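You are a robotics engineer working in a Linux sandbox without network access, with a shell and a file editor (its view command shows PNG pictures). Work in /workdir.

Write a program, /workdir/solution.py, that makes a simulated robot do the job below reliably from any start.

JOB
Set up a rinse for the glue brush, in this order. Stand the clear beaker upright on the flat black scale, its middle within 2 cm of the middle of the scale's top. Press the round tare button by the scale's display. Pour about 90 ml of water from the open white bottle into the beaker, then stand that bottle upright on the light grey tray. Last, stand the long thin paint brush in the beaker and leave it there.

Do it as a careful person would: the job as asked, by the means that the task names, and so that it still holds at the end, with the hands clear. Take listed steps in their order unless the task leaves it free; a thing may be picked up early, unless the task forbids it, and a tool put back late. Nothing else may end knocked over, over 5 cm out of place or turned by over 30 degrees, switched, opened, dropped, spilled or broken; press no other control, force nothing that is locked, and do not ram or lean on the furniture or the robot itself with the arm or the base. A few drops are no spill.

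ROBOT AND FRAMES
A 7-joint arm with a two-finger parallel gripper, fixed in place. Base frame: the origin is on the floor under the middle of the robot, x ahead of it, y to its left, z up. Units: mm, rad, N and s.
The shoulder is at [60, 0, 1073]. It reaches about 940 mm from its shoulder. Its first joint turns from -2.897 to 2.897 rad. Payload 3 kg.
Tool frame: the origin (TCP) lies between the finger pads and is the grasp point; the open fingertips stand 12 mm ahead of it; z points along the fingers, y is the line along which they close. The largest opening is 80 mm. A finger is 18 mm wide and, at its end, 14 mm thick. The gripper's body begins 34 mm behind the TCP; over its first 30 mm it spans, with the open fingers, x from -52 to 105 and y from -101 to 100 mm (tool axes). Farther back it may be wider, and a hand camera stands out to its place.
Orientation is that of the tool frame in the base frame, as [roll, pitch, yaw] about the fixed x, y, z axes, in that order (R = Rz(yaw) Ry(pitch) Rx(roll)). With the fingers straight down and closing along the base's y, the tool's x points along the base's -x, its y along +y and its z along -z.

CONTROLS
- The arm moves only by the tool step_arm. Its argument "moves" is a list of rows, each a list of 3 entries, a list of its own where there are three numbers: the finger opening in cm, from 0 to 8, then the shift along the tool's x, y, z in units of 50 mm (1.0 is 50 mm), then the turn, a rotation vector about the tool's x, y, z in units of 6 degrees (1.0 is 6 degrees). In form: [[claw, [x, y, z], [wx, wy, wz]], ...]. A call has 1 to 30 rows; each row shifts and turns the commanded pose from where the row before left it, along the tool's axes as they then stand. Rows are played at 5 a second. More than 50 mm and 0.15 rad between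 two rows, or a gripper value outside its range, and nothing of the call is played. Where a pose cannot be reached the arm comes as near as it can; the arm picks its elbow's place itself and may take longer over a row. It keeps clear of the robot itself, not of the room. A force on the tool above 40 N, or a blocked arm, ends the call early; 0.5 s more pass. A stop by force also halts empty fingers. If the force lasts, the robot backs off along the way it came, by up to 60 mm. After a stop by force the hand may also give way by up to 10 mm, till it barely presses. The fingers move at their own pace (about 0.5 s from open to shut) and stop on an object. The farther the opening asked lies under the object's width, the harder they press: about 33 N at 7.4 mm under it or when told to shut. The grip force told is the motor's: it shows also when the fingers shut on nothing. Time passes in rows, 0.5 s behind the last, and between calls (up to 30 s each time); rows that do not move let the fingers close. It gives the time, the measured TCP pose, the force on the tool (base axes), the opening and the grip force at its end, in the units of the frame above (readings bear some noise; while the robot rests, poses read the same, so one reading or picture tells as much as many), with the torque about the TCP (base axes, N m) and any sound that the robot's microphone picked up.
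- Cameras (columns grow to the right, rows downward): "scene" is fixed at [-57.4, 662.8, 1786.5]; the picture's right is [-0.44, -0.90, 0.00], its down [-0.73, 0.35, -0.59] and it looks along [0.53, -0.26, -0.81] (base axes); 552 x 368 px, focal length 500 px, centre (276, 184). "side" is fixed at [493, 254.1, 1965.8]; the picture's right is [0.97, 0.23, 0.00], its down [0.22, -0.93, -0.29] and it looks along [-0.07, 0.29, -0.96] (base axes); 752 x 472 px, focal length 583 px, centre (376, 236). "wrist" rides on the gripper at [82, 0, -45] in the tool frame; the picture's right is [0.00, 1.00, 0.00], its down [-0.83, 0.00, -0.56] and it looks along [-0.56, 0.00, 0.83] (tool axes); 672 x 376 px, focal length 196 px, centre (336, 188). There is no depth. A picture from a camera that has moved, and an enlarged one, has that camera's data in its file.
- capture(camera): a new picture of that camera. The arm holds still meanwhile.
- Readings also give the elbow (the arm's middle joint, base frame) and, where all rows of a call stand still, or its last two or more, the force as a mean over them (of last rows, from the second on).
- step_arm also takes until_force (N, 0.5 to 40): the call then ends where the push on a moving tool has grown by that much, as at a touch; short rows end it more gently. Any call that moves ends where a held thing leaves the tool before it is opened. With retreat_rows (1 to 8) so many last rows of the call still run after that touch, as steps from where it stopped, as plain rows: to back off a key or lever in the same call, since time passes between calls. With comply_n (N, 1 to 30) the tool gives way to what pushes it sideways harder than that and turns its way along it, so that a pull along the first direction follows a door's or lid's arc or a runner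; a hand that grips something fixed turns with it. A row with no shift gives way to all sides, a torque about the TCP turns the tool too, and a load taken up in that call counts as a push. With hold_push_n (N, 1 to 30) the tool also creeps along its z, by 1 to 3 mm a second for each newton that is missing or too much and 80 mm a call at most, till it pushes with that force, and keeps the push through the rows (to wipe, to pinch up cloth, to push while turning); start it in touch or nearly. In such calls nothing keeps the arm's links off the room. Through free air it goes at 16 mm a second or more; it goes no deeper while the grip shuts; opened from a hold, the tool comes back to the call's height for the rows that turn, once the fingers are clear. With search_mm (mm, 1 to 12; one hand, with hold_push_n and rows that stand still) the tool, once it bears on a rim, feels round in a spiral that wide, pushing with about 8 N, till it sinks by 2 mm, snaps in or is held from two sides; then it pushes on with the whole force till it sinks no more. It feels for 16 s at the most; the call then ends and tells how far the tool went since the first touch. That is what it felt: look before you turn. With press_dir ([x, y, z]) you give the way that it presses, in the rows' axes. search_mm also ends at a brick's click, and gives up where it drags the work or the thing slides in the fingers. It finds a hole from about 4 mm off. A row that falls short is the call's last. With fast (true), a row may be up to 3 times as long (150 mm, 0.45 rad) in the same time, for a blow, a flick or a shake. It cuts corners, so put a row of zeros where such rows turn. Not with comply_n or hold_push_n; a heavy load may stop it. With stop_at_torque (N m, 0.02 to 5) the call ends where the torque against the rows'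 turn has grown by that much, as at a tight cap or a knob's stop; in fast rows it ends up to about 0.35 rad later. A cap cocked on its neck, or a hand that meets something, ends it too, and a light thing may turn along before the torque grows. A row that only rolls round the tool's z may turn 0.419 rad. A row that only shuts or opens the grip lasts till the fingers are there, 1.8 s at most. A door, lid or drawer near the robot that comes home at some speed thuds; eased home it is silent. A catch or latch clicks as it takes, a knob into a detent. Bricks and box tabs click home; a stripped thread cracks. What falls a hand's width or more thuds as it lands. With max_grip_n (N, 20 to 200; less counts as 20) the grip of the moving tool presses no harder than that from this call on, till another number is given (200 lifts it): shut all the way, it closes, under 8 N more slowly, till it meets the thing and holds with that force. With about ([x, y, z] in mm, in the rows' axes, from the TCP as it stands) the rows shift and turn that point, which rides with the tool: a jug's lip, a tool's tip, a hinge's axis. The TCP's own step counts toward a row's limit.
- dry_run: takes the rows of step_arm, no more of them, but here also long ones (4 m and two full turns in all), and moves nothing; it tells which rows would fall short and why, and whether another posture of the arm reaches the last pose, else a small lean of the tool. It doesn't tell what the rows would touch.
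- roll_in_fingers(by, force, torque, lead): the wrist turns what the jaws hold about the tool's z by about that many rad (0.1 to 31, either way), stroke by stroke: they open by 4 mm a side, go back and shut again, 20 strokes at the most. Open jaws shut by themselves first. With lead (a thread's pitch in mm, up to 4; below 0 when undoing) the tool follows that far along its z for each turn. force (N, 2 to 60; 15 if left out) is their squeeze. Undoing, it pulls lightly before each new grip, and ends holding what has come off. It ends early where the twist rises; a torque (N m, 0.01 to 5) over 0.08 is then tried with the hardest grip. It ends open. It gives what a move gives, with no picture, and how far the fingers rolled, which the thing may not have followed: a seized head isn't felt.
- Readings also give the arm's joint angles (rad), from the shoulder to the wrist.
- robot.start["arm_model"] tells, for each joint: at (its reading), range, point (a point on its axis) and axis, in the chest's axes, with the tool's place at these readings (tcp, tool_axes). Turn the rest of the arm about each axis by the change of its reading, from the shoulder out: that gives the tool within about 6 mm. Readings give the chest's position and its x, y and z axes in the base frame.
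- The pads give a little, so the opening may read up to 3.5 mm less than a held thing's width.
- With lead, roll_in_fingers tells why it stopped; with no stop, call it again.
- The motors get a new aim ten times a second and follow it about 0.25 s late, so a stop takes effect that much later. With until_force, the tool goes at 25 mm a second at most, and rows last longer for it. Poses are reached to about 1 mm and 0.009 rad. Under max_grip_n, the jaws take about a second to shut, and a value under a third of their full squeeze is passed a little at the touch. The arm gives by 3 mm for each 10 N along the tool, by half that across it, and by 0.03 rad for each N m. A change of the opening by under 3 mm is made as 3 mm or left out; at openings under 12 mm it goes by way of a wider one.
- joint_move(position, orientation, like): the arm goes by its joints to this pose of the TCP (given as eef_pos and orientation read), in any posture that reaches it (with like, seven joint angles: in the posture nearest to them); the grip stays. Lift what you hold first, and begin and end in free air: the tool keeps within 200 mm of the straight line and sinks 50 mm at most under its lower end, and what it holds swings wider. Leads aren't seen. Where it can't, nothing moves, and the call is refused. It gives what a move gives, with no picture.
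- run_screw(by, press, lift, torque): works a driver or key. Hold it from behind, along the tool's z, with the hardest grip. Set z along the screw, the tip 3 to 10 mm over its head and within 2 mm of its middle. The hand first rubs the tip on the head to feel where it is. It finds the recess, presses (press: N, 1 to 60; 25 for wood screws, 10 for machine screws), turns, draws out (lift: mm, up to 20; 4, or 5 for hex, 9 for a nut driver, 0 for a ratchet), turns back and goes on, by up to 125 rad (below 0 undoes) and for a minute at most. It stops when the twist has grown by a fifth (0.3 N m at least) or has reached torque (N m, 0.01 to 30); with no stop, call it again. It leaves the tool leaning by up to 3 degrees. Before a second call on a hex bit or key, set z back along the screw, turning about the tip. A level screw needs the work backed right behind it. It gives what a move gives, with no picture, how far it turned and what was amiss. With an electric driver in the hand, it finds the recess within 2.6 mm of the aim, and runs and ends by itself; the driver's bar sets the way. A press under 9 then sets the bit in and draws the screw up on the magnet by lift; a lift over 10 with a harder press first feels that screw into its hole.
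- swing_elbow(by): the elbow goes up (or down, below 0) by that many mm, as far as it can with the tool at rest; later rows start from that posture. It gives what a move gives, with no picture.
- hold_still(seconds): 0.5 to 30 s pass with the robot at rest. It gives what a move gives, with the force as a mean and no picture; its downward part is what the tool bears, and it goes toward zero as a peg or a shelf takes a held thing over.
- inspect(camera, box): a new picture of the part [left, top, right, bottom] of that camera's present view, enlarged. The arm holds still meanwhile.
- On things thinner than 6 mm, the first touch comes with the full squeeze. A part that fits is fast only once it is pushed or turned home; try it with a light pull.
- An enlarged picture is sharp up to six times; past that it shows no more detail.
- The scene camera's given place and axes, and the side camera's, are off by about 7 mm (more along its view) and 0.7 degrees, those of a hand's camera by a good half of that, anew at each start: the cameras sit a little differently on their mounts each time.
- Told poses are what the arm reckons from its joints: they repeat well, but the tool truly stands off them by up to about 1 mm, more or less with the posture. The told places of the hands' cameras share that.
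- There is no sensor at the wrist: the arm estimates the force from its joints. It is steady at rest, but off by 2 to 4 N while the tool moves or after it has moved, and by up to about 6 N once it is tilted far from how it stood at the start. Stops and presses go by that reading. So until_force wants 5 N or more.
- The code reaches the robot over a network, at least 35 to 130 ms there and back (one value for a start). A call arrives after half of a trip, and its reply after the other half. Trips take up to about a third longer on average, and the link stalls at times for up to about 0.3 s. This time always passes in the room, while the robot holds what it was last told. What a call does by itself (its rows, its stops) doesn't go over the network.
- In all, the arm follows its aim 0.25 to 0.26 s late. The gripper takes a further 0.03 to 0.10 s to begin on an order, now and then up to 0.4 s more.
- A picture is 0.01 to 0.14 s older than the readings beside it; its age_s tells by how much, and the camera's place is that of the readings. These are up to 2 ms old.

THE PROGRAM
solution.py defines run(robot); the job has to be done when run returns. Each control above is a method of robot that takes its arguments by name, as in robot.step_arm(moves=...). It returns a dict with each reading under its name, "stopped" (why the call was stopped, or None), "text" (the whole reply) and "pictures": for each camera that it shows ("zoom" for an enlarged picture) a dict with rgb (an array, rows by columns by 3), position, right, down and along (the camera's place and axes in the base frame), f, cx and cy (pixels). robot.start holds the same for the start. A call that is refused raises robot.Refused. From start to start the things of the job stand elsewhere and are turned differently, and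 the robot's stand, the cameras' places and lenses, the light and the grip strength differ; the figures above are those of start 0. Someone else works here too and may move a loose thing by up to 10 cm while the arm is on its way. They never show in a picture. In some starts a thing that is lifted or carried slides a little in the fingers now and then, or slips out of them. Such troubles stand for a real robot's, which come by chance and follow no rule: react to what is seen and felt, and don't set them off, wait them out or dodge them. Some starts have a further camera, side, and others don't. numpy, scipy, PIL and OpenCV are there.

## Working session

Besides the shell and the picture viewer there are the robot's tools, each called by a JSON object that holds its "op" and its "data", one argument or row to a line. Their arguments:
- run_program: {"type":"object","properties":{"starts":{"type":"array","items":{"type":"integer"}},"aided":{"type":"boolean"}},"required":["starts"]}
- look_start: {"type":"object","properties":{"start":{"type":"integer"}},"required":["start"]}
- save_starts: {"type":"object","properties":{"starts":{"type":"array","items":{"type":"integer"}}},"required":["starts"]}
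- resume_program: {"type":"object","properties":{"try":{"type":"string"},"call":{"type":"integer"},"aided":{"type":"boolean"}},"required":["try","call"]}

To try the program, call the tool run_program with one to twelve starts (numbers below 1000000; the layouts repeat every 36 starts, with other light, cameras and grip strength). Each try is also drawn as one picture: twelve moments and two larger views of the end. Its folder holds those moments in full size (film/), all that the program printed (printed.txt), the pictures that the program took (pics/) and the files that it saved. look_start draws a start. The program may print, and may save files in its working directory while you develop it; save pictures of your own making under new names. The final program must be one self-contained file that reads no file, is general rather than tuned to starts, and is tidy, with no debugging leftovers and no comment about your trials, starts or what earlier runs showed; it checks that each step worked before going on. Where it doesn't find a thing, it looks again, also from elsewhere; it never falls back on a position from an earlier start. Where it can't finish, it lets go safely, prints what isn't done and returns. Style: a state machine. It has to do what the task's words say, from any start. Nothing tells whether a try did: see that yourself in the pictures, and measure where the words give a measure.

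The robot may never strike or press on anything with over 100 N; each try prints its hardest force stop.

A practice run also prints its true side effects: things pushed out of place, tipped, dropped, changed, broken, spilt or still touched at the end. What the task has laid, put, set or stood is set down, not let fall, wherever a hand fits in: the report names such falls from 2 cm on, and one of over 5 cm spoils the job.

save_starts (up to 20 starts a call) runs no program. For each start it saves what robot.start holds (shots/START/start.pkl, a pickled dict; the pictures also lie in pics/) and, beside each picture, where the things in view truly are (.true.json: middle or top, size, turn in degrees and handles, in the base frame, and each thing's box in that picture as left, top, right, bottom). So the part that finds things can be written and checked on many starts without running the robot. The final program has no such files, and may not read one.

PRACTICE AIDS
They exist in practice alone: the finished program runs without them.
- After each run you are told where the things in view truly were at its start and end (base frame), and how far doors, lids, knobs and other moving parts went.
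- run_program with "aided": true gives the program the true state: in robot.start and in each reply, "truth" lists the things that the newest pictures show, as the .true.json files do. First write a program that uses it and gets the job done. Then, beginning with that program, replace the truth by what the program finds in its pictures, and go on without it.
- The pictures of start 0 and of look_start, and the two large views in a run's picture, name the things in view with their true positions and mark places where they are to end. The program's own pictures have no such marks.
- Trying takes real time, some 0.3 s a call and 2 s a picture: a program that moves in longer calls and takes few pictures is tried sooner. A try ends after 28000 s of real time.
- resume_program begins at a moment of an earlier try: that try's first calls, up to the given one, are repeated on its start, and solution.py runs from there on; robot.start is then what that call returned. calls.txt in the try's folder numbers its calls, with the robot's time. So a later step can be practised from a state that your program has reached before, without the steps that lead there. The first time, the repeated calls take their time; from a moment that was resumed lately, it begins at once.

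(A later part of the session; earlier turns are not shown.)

```bash
cd /workdir; cat src/c_plan.py src/d_hand.py
```

```text
# ---------------------------------------------------------------- planning

class Arm:
    """The arm's kinematics, for batches of postures."""

    def __init__(self, start):
        model = start["arm_model"]
        chest = shift(start["chest position"])
        chest[:3, :3] = np.transpose(start["chest axes"])
        self.at = np.array(model["at"])
        self.low, self.high = np.transpose(model["range"])
        self.points = apply(chest, model["point"])
        self.axes = unit(np.array(model["axis"]) @ chest[:3, :3].T)
        self.crosses = [np.cross(np.eye(3), axis) for axis in self.axes]
        self.tool = shift(model["tcp"])
        self.tool[:3, :3] = Rotation.from_matrix(np.transpose(model["tool_axes"])).as_matrix()
        self.tool = chest @ self.tool
        self.shoulder = self.points[0]

    def forward(self, joints):
        """The tool's poses, and a point and the axis of each joint."""
        frame = shift(np.zeros((len(joints), 3)))
        points, axes = [], []
        for point, axis, cross, angle in zip(self.points, self.axes, self.crosses, (joints - self.at).T):
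            points.append(frame[:, :3, :3] @ point + place_of(frame))
            axes.append(frame[:, :3, :3] @ axis)
            angle = angle[:, None, None]
            frame[:, :3, :3] = frame[:, :3, :3] @ (np.eye(3) + np.sin(angle) * cross
                                                   + (1 - np.cos(angle)) * (cross @ cross))
            frame[:, :3, 3] = points[-1] - frame[:, :3, :3] @ point
        return frame @ self.tool, np.stack(points, 1), np.stack(axes, 1)

    def approach(self, joints, goals, rounds):
        """Steps to the goals by the least joint motion, as the arm itself does; also tells the miss."""
        for _ in range(rounds):
            tool, points, axes = self.forward(joints)
            miss = np.concatenate([(place_of(goals) - place_of(tool)) / 300,
                                   (tool[:, :3, :3] @ rotation_between(tool, goals)[..., None])[..., 0]], 1)
            effect = np.concatenate([np.cross(axes, place_of(tool)[:, None] - points) / 300, axes], 2)
            normal = np.swapaxes(effect, 1, 2) @ effect + 4e-4 * np.eye(6)
            step = (effect @ np.linalg.solve(normal, miss[..., None]))[..., 0]
            step /= np.maximum(abs(step).max(1, keepdims=True) / 0.5, 1)
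            joints = np.clip(joints + step, self.low, self.high)
        return joints, length(miss)

    def postures(self, goals, near):
        """Elbow-up postures that reach the goals, with the number of the goal that each reaches."""
        swing, forearm, wrist = grid((-0.7, 0.0, 0.7), (-1.6, 0.0, 1.6), (-2.6, 0.6))
        seeds = np.stack([swing, 0.3 + 0 * swing, -swing, 1.8 + 0 * swing, forearm, 1 + 0 * swing, wrist], 1)
        which = np.repeat(np.arange(len(goals)), len(seeds) + 1)
        joints = np.tile(np.vstack([seeds, near]), (len(goals), 1))
        offset = place_of(goals)[which] - self.shoulder
        fresh = np.arange(len(joints)) % (len(seeds) + 1) < len(seeds)
        joints[fresh, 0] += np.arctan2(offset[fresh, 1], offset[fresh, 0])
        joints, miss = self.approach(joints, goals[which], 22)
        elbow = self.forward(joints)[1][:, 3]
        good = (miss < 2e-3) & (elbow[:, 2] > self.shoulder[2] + 60) & (self.room(joints) > 0.1)
        _, first = np.unique(np.c_[which, np.round(joints[:, 4:] / 0.5)][good], axis=0, return_index=True)
        return joints[good][first], which[good][first]

    def room(self, joints):
        """How far the tightest joint is from the end of its range."""
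        return np.minimum(joints - self.low, self.high - joints).min(-1)

    def balls(self, joints):
        """The tool's poses, and balls that stand for the forearm, the wrist and the hand."""
        tool, points, axes = self.forward(joints)
        elbow, wrist, across, out = points[:, 3], points[:, 5], axes[:, 5], tool[:, :3, 2]
        head = place_of(tool) - 207 * out
        centres = [elbow, wrist - 240 * axes[:, 4], wrist - 140 * axes[:, 4] + 70 * across,
                   wrist + 60 * across, wrist, (wrist + head) / 2, head + 10 * out, head - 38 * out]
        radii = np.broadcast_to([[70], [65], [45], [62], [58], [50], [50], [50]], (len(joints), 8, 1))
        links = np.concatenate([np.stack(centres, 1), radii], 2)
        return tool, np.concatenate([links, moved_balls(tool, HAND_BALLS)], 1)


@dataclass
class Leg:
    """What the hand does on one leg of a route."""
    opening: float
    target: str = ""        # the thing that is handled: no obstacle at all
    carried: bool = False
    touches: tuple = ()     # what the fingers and the carried thing may touch

    def touching(self, *names):
        return replace(self, touches=names)


class Planner:
    """Knows the arm and the places of all things, and tells how near the one comes to the others."""

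    def __init__(self, arm, places):
        self.arm, self.places = arm, places

    def gap(self, tools, body, leg, grips=None):
        """The least clearance of the body's balls, the fingers and what they carry; flat things need less of it."""
        tip = moved_balls(tools, finger_balls(leg.opening))
        if leg.carried:
            tip = np.concatenate([tip, moved_balls(tools @ grips, BALLS[leg.target])], 1)
        others = {name: pose for name, pose in self.places.items() if name != leg.target}
        near = {name: gap_to_solids(tip, {name: pose}) for name, pose in others.items()}
        near["top"] = lowest(tip) - BENCH_Z
        gaps = [gap_to_solids(body, others), lowest(body) - BENCH_Z]
        for name in near.keys() - set(leg.touches):
            gaps.append(near[name] + 25 * (near[name] > 7) * (name in ("top", *FLAT)))
        outer = np.concatenate([body[:, -len(HAND_BALLS):], tip], 1)
        gaps.append((length(outer[..., :2] - self.arm.shoulder[:2]) - outer[..., 3]).min(1) - COLUMN_RADIUS)
        return np.min(gaps, 0)

    def from_here(self, joints, pose, grip):
        """The one route that is where the arm is."""
        return Routes(self, joints[None], joints[None], pose[None, None], grip[None], np.full(1, FAR), np.zeros(1))

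    def from_anywhere(self, goals, joints):
        """Routes that begin at the goals in any posture, with the number of each one's goal."""
        postures, which = self.arm.postures(goals, joints)
        if not len(which):
            raise Trouble("the place is out of reach")
        way = postures - joints
        gap = np.min([self.gap(*self.arm.balls(joints + share * way), Leg(OPEN))
                      for share in np.linspace(0.2, 1, 5)], 0)
        effort = 0.3 * abs(way).max(1) + 0.08 * abs(way).sum(1)
        return Routes(self, postures, postures, goals[which, None], goals[which], gap - 15, effort), which


@dataclass
class Routes:
    """A batch of motions through their waypoints, played on the model, with what each one costs."""
    planner: Planner
    first: np.ndarray       # the joints at the first waypoint
    joints: np.ndarray      # and at the last
    poses: np.ndarray
    grips: np.ndarray       # the carried thing's pose in the tool's frame
    gap: np.ndarray         # the least clearance on the way
    effort: np.ndarray

    def __len__(self):
        return len(self.joints)

    def __getitem__(self, which):
        return Routes(self.planner, self.first[which], self.joints[which], self.poses[which],
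                      self.grips[which], self.gap[which], self.effort[which])

    @property
    def last(self):
        return self.poses[:, -1]

    @property
    def places(self):
        """The carried thing's poses at the waypoints."""
        return self.poses @ self.grips[:, None]

    @property
    def cost(self):
        tightness = 40 / np.maximum(self.gap, 1) + 0.02 * np.maximum(40 - self.gap, 0)
        return np.where(self.gap > 1, self.effort + tightness, np.inf)

    def best(self, count=1):
        order = np.argsort(self.cost)[:count]
        order = order[np.isfinite(self.cost[order])]
        if not len(order):
            raise Trouble("no clear way was found")
        return self[order]

    def fork(self, *ranges):
        """A copy of each route for each combination of the values, and the values of each copy."""
        which, *values = grid(np.arange(len(self)), *ranges)
        return self[which], *values

    def charged(self, effort):
        return replace(self, effort=self.effort + effort)

    def to(self, goals, leg):
        """The routes, led on straight to the goals."""
        arm = self.planner.arm
        joints, gap, effort = self.joints.copy(), self.gap.copy(), self.effort.copy()
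        steps = between(self.last, goals, 30, 0.2)
        for poses in steps:
            live = np.isfinite(effort) & (gap > 1)
            if not live.any():
                break
            reached, miss = arm.approach(joints[live], poses[live], 3)
            stride, room = abs(reached - joints[live]).max(1), arm.room(reached)
            strain = 8 * np.maximum(0.35 - room, 0) ** 2 + 2 * np.maximum(0.8 - reached[:, 3], 0)
            fails = (miss > 0.01) | (stride > 0.45) | (room < 0.05)
            effort[live] += np.where(fails, np.inf, 0.25 * stride + strain / len(steps))
            gap[live] = np.minimum(gap[live], self.planner.gap(*arm.balls(reached), leg, self.grips[live]))
            joints[live] = reached
        poses = np.concatenate([self.poses, steps[-1][:, None]], 1)
        return replace(self, joints=joints, poses=poses, gap=gap, effort=effort)

    def carry(self, places, leg):
        """The routes, led on so that the carried thing goes through these poses."""
        routes = self
        for place in places:
            routes = routes.to(place @ inv(self.grips), leg)
        return routes

    def lift(self, heights, leg):
        """The routes, led straight up till all of the carried thing is at these heights or higher."""
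        foot = lowest(moved_balls(self.places[:, -1], BALLS[leg.target]))
        return self.to(raised(self.last, np.maximum(heights - foot, 0)), leg.touching("top", *SOLIDS))

# ------------------------------------------------------------------- moving

class Hand:
    """Moves the tool, and keeps the pose that it was last told to take."""

    def __init__(self, robot):
        self.robot = robot
        self.reading = robot.start
        self.aim = self.pose
        self.opening = OPEN

    @property
    def pose(self):
        pose = shift(self.reading["eef_pos"])
        pose[:3, :3] = Rotation.from_euler("xyz", self.reading["orientation"]).as_matrix()
        return pose

    @property
    def joints(self):
        return np.array(self.reading["joint angles"])

    @property
    def width(self):
        return self.reading["gripper_width"]

    def play(self, rows, aim, **options):
        """Plays the rows that lead to aim; tells whether the tool got there."""
        self.reading = self.robot.step_arm(moves=rows, **options)
        arrived = (not self.reading["stopped"] and length(place_of(self.pose) - place_of(aim)) < 6
                   and length(rotation_between(self.pose, aim)) < 0.05)
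        self.aim = aim if arrived else self.pose
        return arrived

    def run(self, goals, mm, rad, **options):
        """Goes straight from goal to goal; tells whether it got to the last one."""
        poses = [self.aim]
        for goal in goals:
            poses += between(poses[-1], goal, mm, rad)
        rows = [[self.opening / 10, (place_of(inv(a) @ b) / 50).tolist(),
                 (rotation_between(a, b) / deg(6)).tolist()] for a, b in zip(poses, poses[1:])]
        return all(self.play(rows[i:i + 30], poses[min(i + 30, len(rows))], **options)
                   for i in range(0, len(rows), 30))

    def move(self, *goals, mm=35.0, rad=0.13):
        if not self.run(goals, mm, rad):
            raise Trouble(f"the arm stopped short ({self.reading['stopped']})")

    def feel(self, goal, force, mm=1.5):
        """Creeps towards the goal till it meets something; tells whether it did."""
        return not self.run([goal], mm, 0.05, until_force=force)

    def grip(self, opening):
        self.opening = opening
        self.play([[opening / 10, [0, 0, 0], [0, 0, 0]]] * 2, self.aim)

    def swing_to(self, pose, joints, opening):
        """Goes by the joints to the pose, in that posture and with that opening."""
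        orientation = Rotation.from_matrix(pose[:3, :3]).as_euler("xyz")
        try:
            self.reading = self.robot.joint_move(position=place_of(pose).tolist(),
                                                 orientation=orientation.tolist(), like=joints.tolist())
        except self.robot.Refused as refusal:
            raise Trouble(f"the arm can't swing there ({refusal})")
        self.aim = self.pose
        self.grip(opening)

    def wait(self, seconds):
        self.reading = self.robot.hold_still(seconds=seconds)
```

```bash
cd /workdir; cat src/e1_view.py src/e2_match.py
```

```text
# ------------------------------------------------------------------ pictures

@dataclass
class View:
    """A picture with the pose of its camera, whose z looks ahead."""
    rgb: np.ndarray
    focal: float
    centre: np.ndarray
    pose: np.ndarray
    screens: tuple = ()     # convex bodies that hide a part of it, as sets of points

    @staticmethod
    def of(picture, screens=()):
        pose = shift(picture["position"])
        pose[:3, :3] = np.transpose([picture["right"], picture["down"], picture["along"]])
        return View(picture["rgb"], picture["f"], np.array([picture["cx"], picture["cy"]]), pose, screens)

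    def corrected(self, correction):
        return replace(self, pose=self.pose @ correction)

    def behind(self, points):
        return replace(self, screens=(*self.screens, points))

    @cached_property
    def half(self):
        rgb = cv2.resize(self.rgb, None, fx=0.5, fy=0.5, interpolation=cv2.INTER_AREA)
        return replace(self, rgb=rgb, focal=self.focal / 2, centre=self.centre / 2)

    def reduced(self, points, mm):
        """The view, reduced till so many mm at the nearest of the points span only a few pixels."""
        span = self.focal * mm / length(points - place_of(self.pose)).min()
        return self.half.reduced(points, mm) if span > 3 and len(self.rgb) > 60 else self

    def pixels(self, points):
        """Where the points show, as complex numbers: column + row * 1j."""
        local = (points - place_of(self.pose)) @ self.pose[:3, :3]
        spots = self.centre + self.focal * local[..., :2] / np.maximum(local[..., 2:], 1e-3)
        return np.clip(spots[..., 0], -1e4, 1e4) + 1j * np.clip(spots[..., 1], -1e4, 1e4)

    @staticmethod
    def sample(image, pixels):
        """The image's values at a 2D array of pixels; zero outside."""
        return cv2.remap(image, (pixels.real - 0.5).astype(np.float32), (pixels.imag - 0.5).astype(np.float32),
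                         cv2.INTER_LINEAR)

    @cached_property
    def clear(self):
        """One where the picture isn't hidden by a screen, else zero."""
        mask = np.zeros(self.rgb.shape[:2], np.float32)
        mask[1:-1, 1:-1] = 1
        for points in self.screens:
            cv2.fillConvexPoly(mask, cv2.convexHull(as_pairs(self.pixels(points)).astype(np.int32)), 0)
        return cv2.erode(mask, np.ones((3, 3)))

    @cached_property
    def cues(self):
        """Per pixel: crisp edges, as a vector at twice their normal's angle, then brightness and warmth of colour."""
        colour = cv2.GaussianBlur(np.log(self.rgb + np.float32(25)), None, 0.7)
        slopes = cv2.Sobel(colour, -1, 1, 0) + 1j * cv2.Sobel(colour, -1, 0, 1)
        tensor = cv2.GaussianBlur(as_pairs((slopes ** 2).sum(2)), None, 0.7)
        power = length(tensor)[..., None] + 1e-9
        edges = tensor / power * np.log1p(np.sqrt(power / (4 * np.median(power) + 0.003)))
        tints = np.dstack([colour.mean(2), colour[..., 0] - colour[..., 2]])
        return np.dstack([edges - cv2.GaussianBlur(edges, None, 3.0),
                          tints - cv2.GaussianBlur(tints, None, 20.0)]).astype(np.float32)

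    def read(self, pixels):
        """The edges and the tints at the pixels, both as complex numbers, and whether they are in sight."""
        cues, clear = self.sample(self.cues, pixels).view(np.complex64), self.sample(self.clear, pixels)
        return cues[..., 0] * clear, cues[..., 1] * clear, clear

    def match(self, poses, edges):
        """How well edges show at the points (with their tangents) in each pose, and whether they are in sight."""
        pixels = self.pixels(apply(poses, edges[..., :3]))
        along = self.pixels(apply(poses, edges[..., :3] + edges[..., 3:])) - pixels
        found, _, clear = self.read(pixels)
        return np.tanh(-(found * np.exp(-2j * np.angle(along))).real), clear


def as_pairs(numbers):
    return np.stack([numbers.real, numbers.imag], -1)


def hand_screens(tool, opening):
    """The corners of the blocks that make up the fingers and the palm."""
    blocks = [np.transpose(grid((-20, 20), (-101, 101), (-34, -40)))]
    for side in (-1, 1):
        for (inner, outer, z), (back_inner, back_outer, back_z) in (((0, 13, 12), (0, 15, -8)),
                                                                    ((5, 16, -4), (10, 28, -34))):
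            blocks.append([(x, side * (opening / 2 + y), depth) for x in (-10, 10)
                           for y, depth in ((inner, z), (outer, z), (back_inner, back_z), (back_outer, back_z))])
    return tuple(apply(tool, corners) for corners in blocks)


def level_grid(centre, size, cell, height):
    """A square grid of points at this height, with x along its rows."""
    ticks = cell * (np.arange(size) - size // 2)
    return np.dstack(np.broadcast_arrays(centre[0] + ticks, centre[1] + ticks[:, None], height)).astype(np.float32)


def landmarks(view, centre):
    """Small marks on the bench, seen as from above: their places, rays in the camera's frame and descriptors."""
    points = level_grid(centre, 920, 1.3, BENCH_Z + 30)
    pixels = view.pixels(points)
    plan = view.sample(cv2.cvtColor(view.rgb, cv2.COLOR_RGB2GRAY), pixels)
    sift = cv2.SIFT_create(contrastThreshold=0.025)
    marks = sift.detect(plan, view.sample(view.clear, pixels).astype(np.uint8))
    upright = {mark.pt: cv2.KeyPoint(*mark.pt, mark.size, 0, 0, mark.octave) for mark in marks if mark.size < 12}
    if len(upright) < 5:
        return None
    marks, descriptors = sift.compute(plan, list(upright.values()))
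    places = points[0, 0] + 1.3 * np.array([(mark.pt[0] - 0.25, mark.pt[1] - 0.25, 0) for mark in marks])
    return places, unit(apply(inv(view.pose), places)), descriptors


def calibrate(views, centre):
    """How the hand camera truly sits against its told pose, so that the rays to marks seen twice meet."""
    seen = [(view, *marks) for view in views if (marks := landmarks(view, centre))]
    pairs = []
    for (a, a_places, a_rays, a_looks), (b, b_places, b_rays, b_looks) in combinations(seen, 2):
        unlike = cdist(a_looks, b_looks)
        unlike[cdist(a_places, b_places) > 130] = 1e3
        other, (best, second) = unlike.argmin(1), np.partition(unlike, 1)[:, :2].T
        sure = (unlike.argmin(0)[other] == np.arange(len(other))) & (best < 0.8 * second) & (best < 300)
        pairs.append((a.pose, a_rays[sure], b.pose, b_rays[other[sure]]))
    if sum(len(pair[1]) for pair in pairs) < 30:
        return np.eye(4)

    def correction(values):
        return shift(values[:3]) @ spin(values[3:])

    def misses(values):
        found = []
        for a, a_rays, b, b_rays in pairs:
            a, b = a @ correction(values), b @ correction(values)
            base = unit(place_of(b) - place_of(a))
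            a_rays, b_rays = a_rays @ a[:3, :3].T, b_rays @ b[:3, :3].T
            found.append(np.cross(a_rays, b_rays) @ base
                         / np.hypot(length(np.cross(a_rays, base)), length(np.cross(b_rays, base))))
        return np.concatenate(found)

    values, spread = np.zeros(6), np.array([4, 4, 8, 0.008, 0.008, 0.008])
    for noise in (0.03, 0.015, 0.008, 0.004, 0.002, 0.002, 0.002):
        weights = 1 / np.hypot(noise, misses(values))
        values = least_squares(lambda v: np.r_[misses(v) * weights, v / spread], values, x_scale=spread).x
    return correction(values)

# ------------------------------------------------------------ finding things

def loop(x, y, half_x, half_y, rounding, z, spacing):
    """Points round a level rectangle with rounded corners, and the tangents there."""
    angles = np.linspace(0, 2 * np.pi, 240, endpoint=False) + 1e-3
    corners = np.c_[x + half_x * np.sign(np.cos(angles)), y + half_y * np.sign(np.sin(angles))]
    path = (corners + max(rounding, 1e-3) * np.c_[np.cos(angles), np.sin(angles)]) @ [1, 1j]
    path = np.append(path, path[0])
    along = np.append(0, np.cumsum(abs(np.diff(path))))
    marks = np.arange(spacing / 2, along[-1], spacing)
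    points, ahead = np.interp(marks, along, path), np.interp(marks + 0.01, along, path)
    return np.c_[as_pairs(points), np.full(len(marks), z), unit(as_pairs(ahead - points)), 0 * marks]


def ring(radius, z, spacing):
    return loop(0, 0, 0, 0, radius, z, spacing)


def line(start, end, count):
    """Points on a straight edge, and the tangents there."""
    return np.c_[np.linspace(start, end, count), np.tile(unit(np.subtract(end, start)), (count, 1))]


def skin(profile, spacing):
    """Points on a turned body with this (height, radius) profile, and the normals there."""
    heights, radii = np.transpose(profile)
    z, angles = grid(np.arange(heights[0] + spacing / 2, heights[-1], spacing), deg(np.arange(0, 360, 7.5)))
    slope = np.interp(z + 0.5, heights, radii) - np.interp(z - 0.5, heights, radii)
    outward = np.c_[np.cos(angles), np.sin(angles)]
    return np.c_[outward * np.interp(z, heights, radii)[:, None], z, unit(np.c_[outward, -slope])]


def posed(pose, points):
    """Points with a direction at each, of the pose's own frame."""
    return np.c_[apply(pose, points[:, :3]), points[:, 3:] @ pose[:3, :3].T]


@dataclass
class Shape:
    """What a thing looks like."""
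    needed: float               # the score that a match must reach
    yaws: np.ndarray            # the turns that it can be told apart in
    edges: list                 # in pieces that lie at about one height each
    skin: np.ndarray = None     # a turned body, whose outline depends on the view
    sides: tuple = ()           # that outline from straight above, if it is lying
    stripes: tuple = ()         # points, and the tint (brightness + warmth * 1j) by which they stand out along y

    @cached_property
    def points(self):
        return np.vstack([*self.edges, *self.sides])[:, :3]

    def outline(self, eye):
        """Points and tangents of the edges that show from this place in the thing's frame."""
        if self.skin is None:
            return np.vstack(self.edges)
        sight = unit(self.skin[:, :3] - eye)
        grazing = abs((sight * self.skin[:, 3:]).sum(1)) < 0.066
        return np.vstack([*self.edges, np.c_[self.skin[:, :3], np.cross(self.skin[:, 3:], sight)][grazing]])


def turns(stop, step):
    return deg(np.arange(0, stop, step))


BEAKER_RINGS = [ring(28.7, BEAKER_HEIGHT, 2.5), ring(26, 2, 4)]
BEAKER_SKIN = skin([(3, 26), (73, 28.5)], 3)
BRUSH_SKIN = skin([(-112, 1.3), (-70, 2.6), (0, 3.4), (25, 4.2), (52, 3.3), (84, 2.7), (92, 3.2), (112, 0.5)], 5)
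STRIPE_SIDES = np.array([[0, -8, 0], [0, 8, 0]])

SHAPES = {
    "bench": Shape(0.27, turns(360, 2), [loop(-107.5, 55.5, 152.5, 83.5, 0, 45, 14), ring(25, 45, 8),
                                         loop(-164, 114.5, 75, 17.5, 0, 45, 8), loop(10.5, 58.5, 27.5, 27.5, 0, 45, 8),
                                         loop(212, 206, 95, 85, 0, 110, 10), loop(166.5, 171.5, 27.5, 27.5, 0, 110, 10)]),
    "scale": Shape(0.3, turns(360, 3), [loop(0, 0, 66.5, 91.5, 18, 16, 8), loop(0, -86.5, 30, 12, 0, 18, 3),
                                        loop(55, -86, 0, 0, 9, 21, 5)]),
    "tray": Shape(0.2, turns(180, 4), [loop(0, 0, 64.5, 39.5, 3, 9.5, 4), loop(0, 0, 22.5, 38, 0, 4, 7)]),
    "bottle": Shape(0.2, turns(1, 1), [ring(11.4, BOTTLE_HEIGHT, 2), ring(15.2, 130, 5)],
                    skin([(0, 29), (96, 29), (106, 26.5), (129, 13)], 4)),
    "brush": Shape(0.15, turns(360, 2), [line([x, -1.5, 7], [x, 1.5, 7], 5) for x in (53, 84.5)],
                   posed(slide(Z, BRUSH_AXIS) @ turn(Y, np.pi / 2), BRUSH_SKIN),
                   [line([-80, y, BRUSH_AXIS], [50, y, BRUSH_AXIS], 23) for y in (-3.4, 3.4)],
                   [(np.linspace([-100, 0, 5], [50, 0, 5], 31), -1), (np.linspace([86, 0, 5], [107, 0, 5], 12), 1j)]),
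    "beaker": Shape(0.2, turns(1, 1), BEAKER_RINGS, BEAKER_SKIN),
    "fallen beaker": Shape(0.2, turns(360, 6),
                           [arc for edge in BEAKER_RINGS
                            for arc in np.array_split(np.roll(posed(ON_ITS_SIDE, edge), len(edge) // 8, 0), 4)],
                           posed(ON_ITS_SIDE, BEAKER_SKIN),
                           [line([-34, 27 * side, 28], [35, 29.5 * side, 30], 24) for side in (-1, 1)]),
}


def weight_of(counts, views):
    """What sums over so many sightings are divided by: a little more, so that a glimpse counts for less."""
    return np.maximum(counts, 0.6) + 0.15 * len(views)


def outline_in(view, shape, pose):
    return shape.outline(place_of(inv(pose) @ view.pose))


def scores_of(shape, poses, views):
    """How well the shape matches the views in each of the poses, which are close to each other."""
    sums, counts = np.zeros((2, 1 + len(shape.stripes), len(poses)))
    for view in views:
        match, clear = view.match(poses, outline_in(view, shape, poses[len(poses) // 2]))
        sums[0] += match.mean(1)
        counts[0] += clear.mean(1)
        for part, (points, tint) in enumerate(shape.stripes, 1):
            (_, middle, clear), *sides = [view.read(view.pixels(apply(poses, points + side)))
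                                          for side in (0, *STRIPE_SIDES)]
            contrast = np.min([((middle - side[1]) * np.conj(tint)).real for side in sides], 0)
            sums[part] += (0.4 * np.tanh(3 * contrast) * clear).mean(1)
            counts[part] += clear.mean(1)
    return (sums / weight_of(counts, views)).mean(0)


def in_sight(shape, pose, views):
    """Whether one of the views shows most of the shape in this pose."""
    return any(view.match(pose[None], outline_in(view, shape, pose))[1].mean() > 0.7 for view in views)


def fit(shape, pose, views):
    """Climbs, on the level, to the pose that matches best; also tells its score."""
    ticks = np.arange(-2, 3)
    x, y, twist = grid(ticks, ticks, ticks if len(shape.yaws) > 1 else [0])
    views = [view.reduced(apply(pose, shape.points), 2) for view in views]
    for step in (2, 1, 0.5, 0.25):
        poses = shift(step * np.c_[x, y, 0 * x]) @ pose @ turn(Z, step * twist / 100)
        scores = scores_of(shape, poses, views) - 1e-6 * length(np.c_[x, y, twist])
        pose = poses[scores.argmax()]
    return pose, scores.max()


def differ(shape, pose, other, mm):
    """Whether the two poses put some part of the shape further apart than that."""
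    return length(apply(pose, shape.points) - apply(other, shape.points)).max() > mm


def from_above(views, points):
    """The spectra of the views' mean edges and tints on a level grid, with the edges' angles as seen from above."""
    edge_sum, tint_sum, count = 0, 0, 0
    for view in views:
        pixels = view.pixels(points)
        edges, tints, clear = view.read(pixels)
        by_y, by_x = np.gradient(pixels)
        normal = np.exp(-0.5j * np.angle(edges))
        turned = np.exp(2j * np.arctan2((normal * by_y).real, (normal * by_x).real))
        edge_sum, tint_sum, count = edge_sum + np.tanh(abs(edges)) * turned, tint_sum + tints, count + clear
    count = weight_of(count, views)
    return [fft.fft2((total / count).astype(np.complex64)) for total in (edge_sum, tint_sum)]


def stencil(shape):
    """The shape from above, in layers: for each height and cue (0 edges, 1 tints), points and their weights."""
    layers = defaultdict(list)
    for edge in (*shape.edges, *shape.sides):
        layers[round(edge[:, 2].mean()), 0].append((edge[:, :3], -(edge[:, 3] + 1j * edge[:, 4]) ** 2))
    for points, tint in shape.stripes:
        for side, share in zip((0, *STRIPE_SIDES), (40, -20, -20)):
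            layers[round(points[0, 2]), 1].append((points + side, share * tint / len(points)))
    return layers


def candidates(shape, views, centre, reach):
    """The likely poses of the shape within reach of the centre and at its height, the likeliest first."""
    radius, layers = length(shape.points[:, :2]).max(), stencil(shape)
    cell = 3.0 if radius > 100 else 2.0
    size = fft.next_fast_len(int(2 * (reach + radius + 25) / cell))
    views = [view.reduced(centre[None], cell) for view in views]
    maps = {z: from_above(views, level_grid(centre, size, cell, centre[2] + z)) for z in {z for z, _ in layers}}
    best, best_yaw = np.full((size, size), -np.inf), np.zeros((size, size))
    for yaw in shape.yaws:
        spectrum = 0
        for (z, cue), marks in layers.items():
            stamp = np.zeros((size, size), np.complex64)
            for points, weights in marks:
                columns, rows = np.round(apply(turn(Z, yaw), points)[:, :2] / cell).astype(int).T
                np.add.at(stamp, (rows, columns), weights * np.exp(2j * yaw * (cue == 0)))
            spectrum = spectrum + maps[z][cue] * fft.fft2(stamp).conj()
        scores = fft.ifft2(spectrum).real
        best_yaw[scores > best] = yaw
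        best = np.maximum(best, scores)
    places = level_grid(centre, size, cell, centre[2])
    peaks = (best == cv2.dilate(best, np.ones((9, 9)))) & (abs(places - centre).max(2) <= reach)
    return (shift(places[peaks]) @ turn(Z, best_yaw[peaks]))[np.argsort(-best[peaks])[:500]]


def search(shape, views, centre, reach, allowed):
    """The shape's best allowed pose near the centre, and its score."""
    poses = candidates(shape, views, centre, reach)
    fits = [fit(shape, pose, views) for pose in poses[allowed(poses)][:10]]
    if fits and shape.sides:
        fits.append(fit(shape, max(fits, key=score_of)[0] @ turn(Z, np.pi), views))
    return max(fits, key=score_of, default=(None, 0.0))


def score_of(match):
    return match[1]


class Hold:
    """A thing in the fingers. Its edges, as they showed when it was gripped, tell how it has slid since."""

    def __init__(self, name, place, tool, width, view):
        self.name, self.taken_from, self.width = name, place, width
        self.grip = inv(tool) @ place       # the thing's pose in the tool's frame
        shape, eye = SHAPES[name], place_of(inv(place) @ view.pose)
        edges = np.vstack(shape.edges) if name == "brush" else shape.outline(eye)
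        across = np.c_[unit(np.cross(edges[:, 3:], edges[:, :3] - eye)), 0 * edges[:, 3:]]
        band = edges + np.multiply.outer(np.arange(-4, 4.1, 0.25), across)
        match, _ = self.reduced(view, tool).match(place, band)
        best = match.max(0)
        self.edges = band[match.argmax(0), np.arange(len(best))][best > 0.4 * best.max()]

    def reduced(self, view, tool):
        return view.reduced(apply(tool @ self.grip, SHAPES[self.name].points), 1.5)

    def follow(self, view, tool):
        """Takes a clear slide or turn between the fingers into the grip."""
        x, z, twist = grid(np.arange(-8, 9), np.arange(-8, 9), np.arange(-18, 19, 1.5))
        grips = shift(np.c_[x, 0 * x, z]) @ turn(Y, deg(twist)) @ self.grip
        match, _ = self.reduced(view, tool).match(tool @ grips, self.edges)
        slid = place_of(inv(grips)) - place_of(inv(self.grip))
        scores = match.mean(1) - 0.012 * length(slid * [1, 1, 5 if self.name == "brush" else 1]) - 0.006 * abs(twist)
        best = scores.argmax()
        if scores[best] > max(scores[len(scores) // 2] + 0.08, 0.12):
            if differ(SHAPES[self.name], grips[best], self.grip, 3):
                self.grip = grips[best]
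```

```bash
cd /workdir; cat src/e3_display.py src/e4_eye.py src/f_ways.py; cat dev/t4.py
```

```text
# ------------------------------------------------------- reading the display

DIGITS = """
....++.... .......... ....++.... ....++.... .......... .......... ....+++... .......... ...++++... ....++....
..+####+.. ...+##+... ..######.. ..######.. .....###+. .########. ..+#####.. +########. ..######.. ..#####+..
.+##++##+. .+####+... .###++###. .###++###. ....+###+. .###+++++. .+##++##+. +########. .###++###. .###++##+.
.##+..+##. .##+##+... .##+..+##. +##+..+##. ...+####.. .##+...... .##+..+++. ......+##. .##+..+##. +##+..+##.
.##+..+##. .+..##+... ......+##. ......+##. ...##.##+. .##+...... .##....... ......##.. .##+..+##. +##...+##.
+##...+##. ....##+... ......###. ......##+. ..+#+.##.. .##+###+.. +##.++++.. .....##+.. .+##..##+. +##...+##+
+##....##. ....##+... .....+##.. ...+###+.. ..##..##+. .#######+. +#######+. ....+##... ..+####+.. .##+..+##+
+##....##. ....##+... ....###+.. ...+####.. .##...##+. .+++..+##+ +###..+##. ....##+... .+##++##+. .+#######+
.##....##. ....##+... ...###.... ......+##. +#+...##+. .......##+ +##+...##+ ...+##.... .##+..+##. ..+##++##.
.##+..+##. ....##+... ..###..... .......##+ ########## .......##+ .##+...##+ ...+#+.... +##....##+ ......+##.
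.##+..+##. ....##+... .+##...... +##....##+ ++++++###+ +##...+##+ .##+..+##. ...##+.... +##....##+ .++...+##.
.+##++##+. .+++###+++ +###+####. .###++###. ......##+. .###++###. .+##++###. ...##..... .###..+##. .###++##+.
..+####+.. .########+ +########+ .+######+. ......##+. .+######.. ..+#####.. ..+##..... .+######+. ..#####+..
...+++.... .......... ....+..... ...++++... .......... ...++++... ....+++... ....+..... ...++++... ...+++....
"""
INK = np.float32([[".+#".index(sign) for sign in "".join(row.split())] for row in DIGITS.strip().splitlines()])
GLYPHS = np.hsplit(INK, 10)

# The text shrinks to fit the display: a digit's width and where each digit begins. The last one counts tenths.
TEXT_LAYOUTS = [(12.05, (0, 18.1)), (10.05, (0, 10.05, 25.15)), (8.35, (0, 8.35, 16.7, 29.35))]


def read_display(view, scale):
    """The grams that the scale's display shows in this view, or None if they can't be read for sure."""
    readings = []
    for width, starts in TEXT_LAYOUTS:
        cell = width / 20
        x, y = np.meshgrid(np.arange(-55, 55, cell), np.arange(35, -35, -cell))
        pixels = view.pixels(apply(scale, DISPLAY_MIDDLE + np.dstack([x, y, 0 * x])))
        ink = cv2.GaussianBlur(-view.sample(view.rgb[..., 1].astype(np.float32), pixels), None, 0.8)
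        glyphs = [cv2.GaussianBlur(cv2.resize(glyph, (20, 28)), None, 0.8) for glyph in GLYPHS]
        matches = np.array([cv2.dilate(cv2.matchTemplate(ink, glyph, cv2.TM_CCOEFF_NORMED), np.ones((3, 3)))
                            for glyph in glyphs])
        columns = np.round(np.array(starts) / cell).astype(int)
        span = matches.shape[2] - columns[-1]
        slots = np.array([matches[:, :, column:column + span] for column in columns]).reshape(len(columns), 10, -1)
        slots = slots[:, :, slots.max(1).mean(0).argmax()]
        second, best = np.sort(slots)[:, -2:].T
        readings.append((best.min(), (best - second)[:-1].min(), int("".join(map(str, slots.argmax(1)))) / 10))
    match, lead, grams = max(readings)
    return grams if match > 0.8 and lead > 0.02 else None


class Eye:
    """Takes the pictures."""

    def __init__(self, robot, hand):
        self.robot, self.hand = robot, hand
        self.views = {camera: View.of(picture) for camera, picture in robot.start["pictures"].items()}
        self.cameras = sorted(self.views)
        self.mount = inv(hand.pose) @ self.views["wrist"].pose
        self.correction = np.eye(4)

    def snap(self):
        """A view from the hand, with the camera's pose as it is told."""
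        picture = self.robot.capture(camera="wrist")["pictures"]["wrist"]
        return View.of(picture, hand_screens(self.hand.pose, self.hand.width))

    def look(self):
        return self.snap().corrected(self.correction)

    def enlarge(self, camera, point, reach):
        """An enlarged view of what lies within reach of the point, or None if that is out of the picture."""
        view = self.views[camera]
        if camera == "wrist":
            view = replace(view, pose=self.hand.pose @ self.mount)
        size, spot = np.array(view.rgb.shape[1::-1]), as_pairs(view.pixels(point))
        if (spot < 0).any() or (spot > size).any():
            return None
        half = size / 2 * np.clip(2 * reach * view.focal / length(point - place_of(view.pose)) / size[1], 1 / 6, 0.7)
        middle = np.clip(spot, half, size - half)
        box = np.r_[middle - half, middle + half].astype(int).tolist()
        zoom = View.of(self.robot.inspect(camera=camera, box=box)["pictures"]["zoom"])
        return zoom.corrected(self.correction) if camera == "wrist" else zoom

    def grams(self, scale):
        """What the display shows to the first camera that can read it, or None."""
        for camera in self.cameras:
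            view = self.enlarge(camera, apply(scale, [DISPLAY_MIDDLE])[0], 55)
            grams = view and read_display(view, scale)
            if grams is not None:
                self.cameras.sort(key=lambda other: other != camera)
                return grams
        return None


# ---------------------------------------------------------- ways to do each step

TRAVEL_Z = 1210.0
STAND_OFF = 110.0
HEADINGS = turns(360, 10)
CARRY_HEIGHTS = BENCH_Z + np.array([32.0, 70.0, 105.0, 170.0])

POUR_TILTS = deg([0, 25, 50, 65, 80, 106])
LIP_HEIGHTS = [88, 88, 58, 32, 20, 22]      # over the beaker's rim, at these tilts
LIP_SHORT = [80, 45, 12, 7, 6, 4]           # of the beaker's middle; the stream arcs forward
BRUSH_LEANS = deg([18, 28])                 # going in, and as it is let go


def aloft(planner, poses):
    """The poses, brought to where the arm can swing freely."""
    offset = (place_of(poses) - planner.arm.shoulder) * [1, 1, 0]
    high = poses.copy()
    high[..., :3, 3] = planner.arm.shoulder + unit(offset) * np.clip(length(offset), 400, 580)[..., None]
    high[..., 2, 3] = np.maximum(TRAVEL_Z, poses[..., 2, 3])
    return high


def carrying(name):
    return Leg(WIDTHS[name], name, carried=True)


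def facing(place, tool):
    """The pose of a round thing, turned about its axis so that its x lies on the hand camera's side."""
    across = (inv(place) @ tool)[..., :2, 1]
    return place @ turn(Z, np.arctan2(across[..., 0], -across[..., 1]))


def beaker_grasps(beaker):
    """Grasps round the beaker under its rim, with the drawback of each."""
    if tilt_of(beaker) < 1:
        headings, tilts = grid(HEADINGS, deg([0, 15, -15, 30, -30, 42, -42]))
    else:
        headings, tilts = grid([0.0], deg([-24, -30, -36, -42]))
    depths = np.minimum(34 / np.cos(tilts) - 29 * np.tan(abs(tilts)) - 6, 22)
    return beaker @ slide(Z, BEAKER_HEIGHT - depths) @ hand_axes(headings, tilts), abs(tilts)


def bottle_grasps(bottle):
    """Slanting grasps under the shoulder, from which the hand camera looks into the mouth."""
    return backed(bottle @ slide(Z, 83) @ hand_axes(HEADINGS, deg(60)), 3.5), 0 * HEADINGS


def brush_grasps(brush):
    """Grasps across the handle, best with the fingers slanting towards the bristles and the camera over them."""
    headings, tilts = grid([0, np.pi], deg([25, 10, -5, -20]))
    heights = 1 + 12 * np.cos(tilts) + 9 * abs(np.sin(tilts))
    grasps = brush @ slide(X, -14) @ slide(Z, heights) @ hand_axes(headings, tilts)
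    return grasps, headings / 2 + abs(tilts * np.cos(headings) - deg(25))


def tare_presses(scale):
    """Poses in which the lowest part of the shut fingertips just touches the tare button."""
    headings, tilts = grid(HEADINGS[::2], deg([0, 25, -25]))
    button = shift(apply(scale, [TARE_BUTTON])[0])
    return backed(button @ hand_axes(headings, tilts) @ slide(X, 8 * np.sign(tilts)), 12), 4 * abs(tilts)


def reach_for(planner, joints, grasps, drawbacks, leg):
    """Routes from aloft, by way of a stand-off behind or above, to the grasps that leave room for the hand."""
    roomy = planner.gap(grasps, moved_balls(grasps, HAND_BALLS), leg) > 1
    if not roomy.any():
        raise Trouble(f"there is no room for the hand at the {leg.target}")
    grasps, drawbacks = grasps[roomy], drawbacks[roomy]
    routes, which = planner.from_anywhere(aloft(planner, backed(grasps, STAND_OFF)), joints)
    routes, above = routes.fork([0, 1])
    which = np.repeat(which, 2)
    near = raised(backed(grasps[which], STAND_OFF * (1 - above)), STAND_OFF * above)
    routes = routes.charged(drawbacks[which] + 0.3 * above).to(near, Leg(leg.opening)).to(grasps[which], leg)
    place = planner.places[leg.target]
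    if leg.target in ("beaker", "bottle"):
        place = facing(place, routes.last)
    return replace(routes, grips=inv(routes.last) @ place)


def take_off(routes, heights, leg):
    """The routes, led up to these heights, where the carried thing is then turned right side up."""
    routes = routes.charged((heights - CARRY_HEIGHTS[0]) / 25).lift(heights, leg)
    place, pivot = routes.places[:, -1], shift(place_of(routes.last))
    upright = pivot @ spin(unit(np.cross(place[:, :3, 2], Z)) * tilt_of(place)[:, None]) @ inv(pivot) @ place
    return routes.carry([raised(upright, heights - upright[:, 2, 3])], leg)


def set_on(routes, name, place):
    """Routes that carry the thing, as low as they can, to the place, set it down there and draw back."""
    leg = carrying(name)
    routes, headings, heights = routes.fork([0.0] if name == "brush" else HEADINGS[::2], CARRY_HEIGHTS)
    places = place @ turn(Z, headings)
    routes = take_off(routes, heights, leg).carry([raised(places, heights - place[2, 3])], leg)
    routes = routes.carry([places], leg.touching("top", *FLAT))
    return routes.to(backed(routes.last, STAND_OFF), Leg(OPENINGS[name], name, touches=("top", *FLAT)))


def pour_poses(beaker, heading, tilt):
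    """The poses of the bottle, tilted towards heading with its lip over the beaker."""
    lip = [-np.interp(tilt, POUR_TILTS, LIP_SHORT), 0, BEAKER_HEIGHT + np.interp(tilt, POUR_TILTS, LIP_HEIGHTS)]
    return (shift(place_of(beaker)) @ turn(Z, heading) @ shift(lip) @ turn(Y, tilt)
            @ shift([-NECK_RADIUS, 0, -BOTTLE_HEIGHT]))


def pour_from(routes, scale, beaker):
    """Routes that carry the bottle to the beaker and can tilt it there, best with the display in the camera's view."""
    leg = carrying("bottle")
    routes, headings, heights = routes.fork(HEADINGS, CARRY_HEIGHTS[:3])
    poses = [pour_poses(beaker, headings, tilt) for tilt in POUR_TILTS]
    routes = routes.charged(np.interp(np.sin(headings - yaw_of(scale)), [0.1, 0.5, 1], [4, 0.3, 0]))
    routes = take_off(routes, heights, leg).carry([raised(poses[0], heights - CARRY_HEIGHTS[0]), poses[0]], leg)
    tilted = routes.carry(poses[1:], leg.touching("beaker"))
    return replace(routes, gap=tilted.gap, effort=tilted.effort)


def brush_poses(beaker, heading, lean, drawn):
    """The brush's poses across the beaker's middle, bristles down and towards heading, drawn out by so much."""
    floor = 3.5
    middle = (BEAKER_HEIGHT + floor) / 2
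    return (shift(place_of(beaker) + middle * Z) @ turn(Z, heading) @ turn(Y, np.pi / 2 - lean)
            @ slide(X, (middle - floor - 2) / np.cos(lean) - BRUSH_HALF - drawn) @ slide(Z, -BRUSH_AXIS))


def lean_in(routes, beaker):
    """Routes that bring the brush level over the beaker, turn it down, dip it in, lean it and draw back."""
    leg = carrying("brush")
    routes, headings, heights = routes.fork(HEADINGS, CARRY_HEIGHTS[[1, 3]])
    over = shift(place_of(beaker)) @ turn(Z, headings) @ shift([-50, 0, BEAKER_HEIGHT + 65])
    routes = take_off(routes, heights, leg).carry([over, brush_poses(beaker, headings, BRUSH_LEANS[0], 115)], leg)
    inside = [brush_poses(beaker, headings, lean, 0) for lean in BRUSH_LEANS]
    routes = routes.carry(inside, leg.touching("top", "beaker", "scale"))
    return routes.to(backed(routes.last, STAND_OFF), Leg(OPENINGS["brush"], "brush", touches=("beaker",)))


def leans_in(views, beaker):
    """Whether the views show the brush leaning in the beaker."""
    shape = SHAPES["brush"]
    poses = brush_poses(beaker, *grid(turns(360, 3), deg(np.arange(24, 39, 1.5))), 0)
    scores = np.concatenate([scores_of(shape, batch, views) for batch in np.split(poses, 24)])
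    return max(fit(shape, pose, views)[1] for pose in poses[np.argsort(-scores)[:5]]) > shape.needed


def plan_pick(planner, joints, name, grasps, errand):
    """The best route to a grasp of the thing from which its errand can be done."""
    leg = Leg(OPENINGS[name], name, touches=("top",))
    routes = reach_for(planner, joints, *grasps(planner.places[name]), leg).best(120)
    for start, stop in ((0, 24), (24, 60), (60, 120)):
        if start < len(routes) and np.isfinite((errands := errand(routes[start:stop])).cost).any():
            return errands.best()
    raise Trouble(f"there is no clear way to take the {name}")
import sys,time;sys.path.insert(0,'dev');sys.path.insert(0,'.')
exec(''.join(open('src/'+f).read() for f in ['a_head.py','b_things.py','c_plan.py','e1_view.py','e2_match.py','f_ways.py']))
from tt import truth,start
import pickle,os
np.set_printoptions(precision=1,suppress=True,linewidth=200)
NM={'beaker':'beaker','scale':'bench scale','bottle':'rinse water bottle','tray':'parts tray','brush':'small paint brush'}
BENCH=pickle.load(open('dev/bench.pkl','rb'))
def places(s):
    s%=36;T=truth(s);P={k:shift([*T[n]['centre'][:2],900])@turn(Z,deg(T[n]['yaw'])) for k,n in NM.items()}
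    P['bench']=np.array(BENCH[s]);return P
if __name__=='__main__':
  for s in map(int,sys.argv[1:]) if len(sys.argv)>1 else range(36):
    st=start(s);P=places(s);pl=Planner(Arm(st),P);q=np.array(st['joint angles']);out=[]
    spot=raised(P['scale'],18);tray=raised(P['tray'],7)
    def bot(r):
        r=pour_from(r,P['scale'],P['beaker'])
        return set_on(r[np.argsort(r.cost)[:8]],'bottle',tray)
    for name,gs,on,dest in [('beaker',beaker_grasps,lambda r:set_on(r,'beaker',spot),spot),('bottle',bottle_grasps,bot,tray),('brush',brush_grasps,lambda r:lean_in(r,P['beaker']),None)]:
        t=time.time()
        try:
            r=plan_pick(pl,q,name,gs,on);W=r.places[0]
            x=f" z2 {W[8,2,3]-900:.0f} disp {np.degrees(np.arccos(np.sin(yaw_of(W[6])-yaw_of(P['scale'])))):.0f}" if name=='bottle' else ''
            out.append(f"{name[:3]} c{r.cost[0]:.1f} g{r.gap[0]:.0f} z{W[4,2,3]-900:.0f}{x} {time.time()-t:.0f}s");q=r.first[0]
        except Trouble as e: out.append(f'{name} FAIL {e}')
        if dest is not None: P[name]=dest
    print(s,' | '.join(out),flush=True)
```

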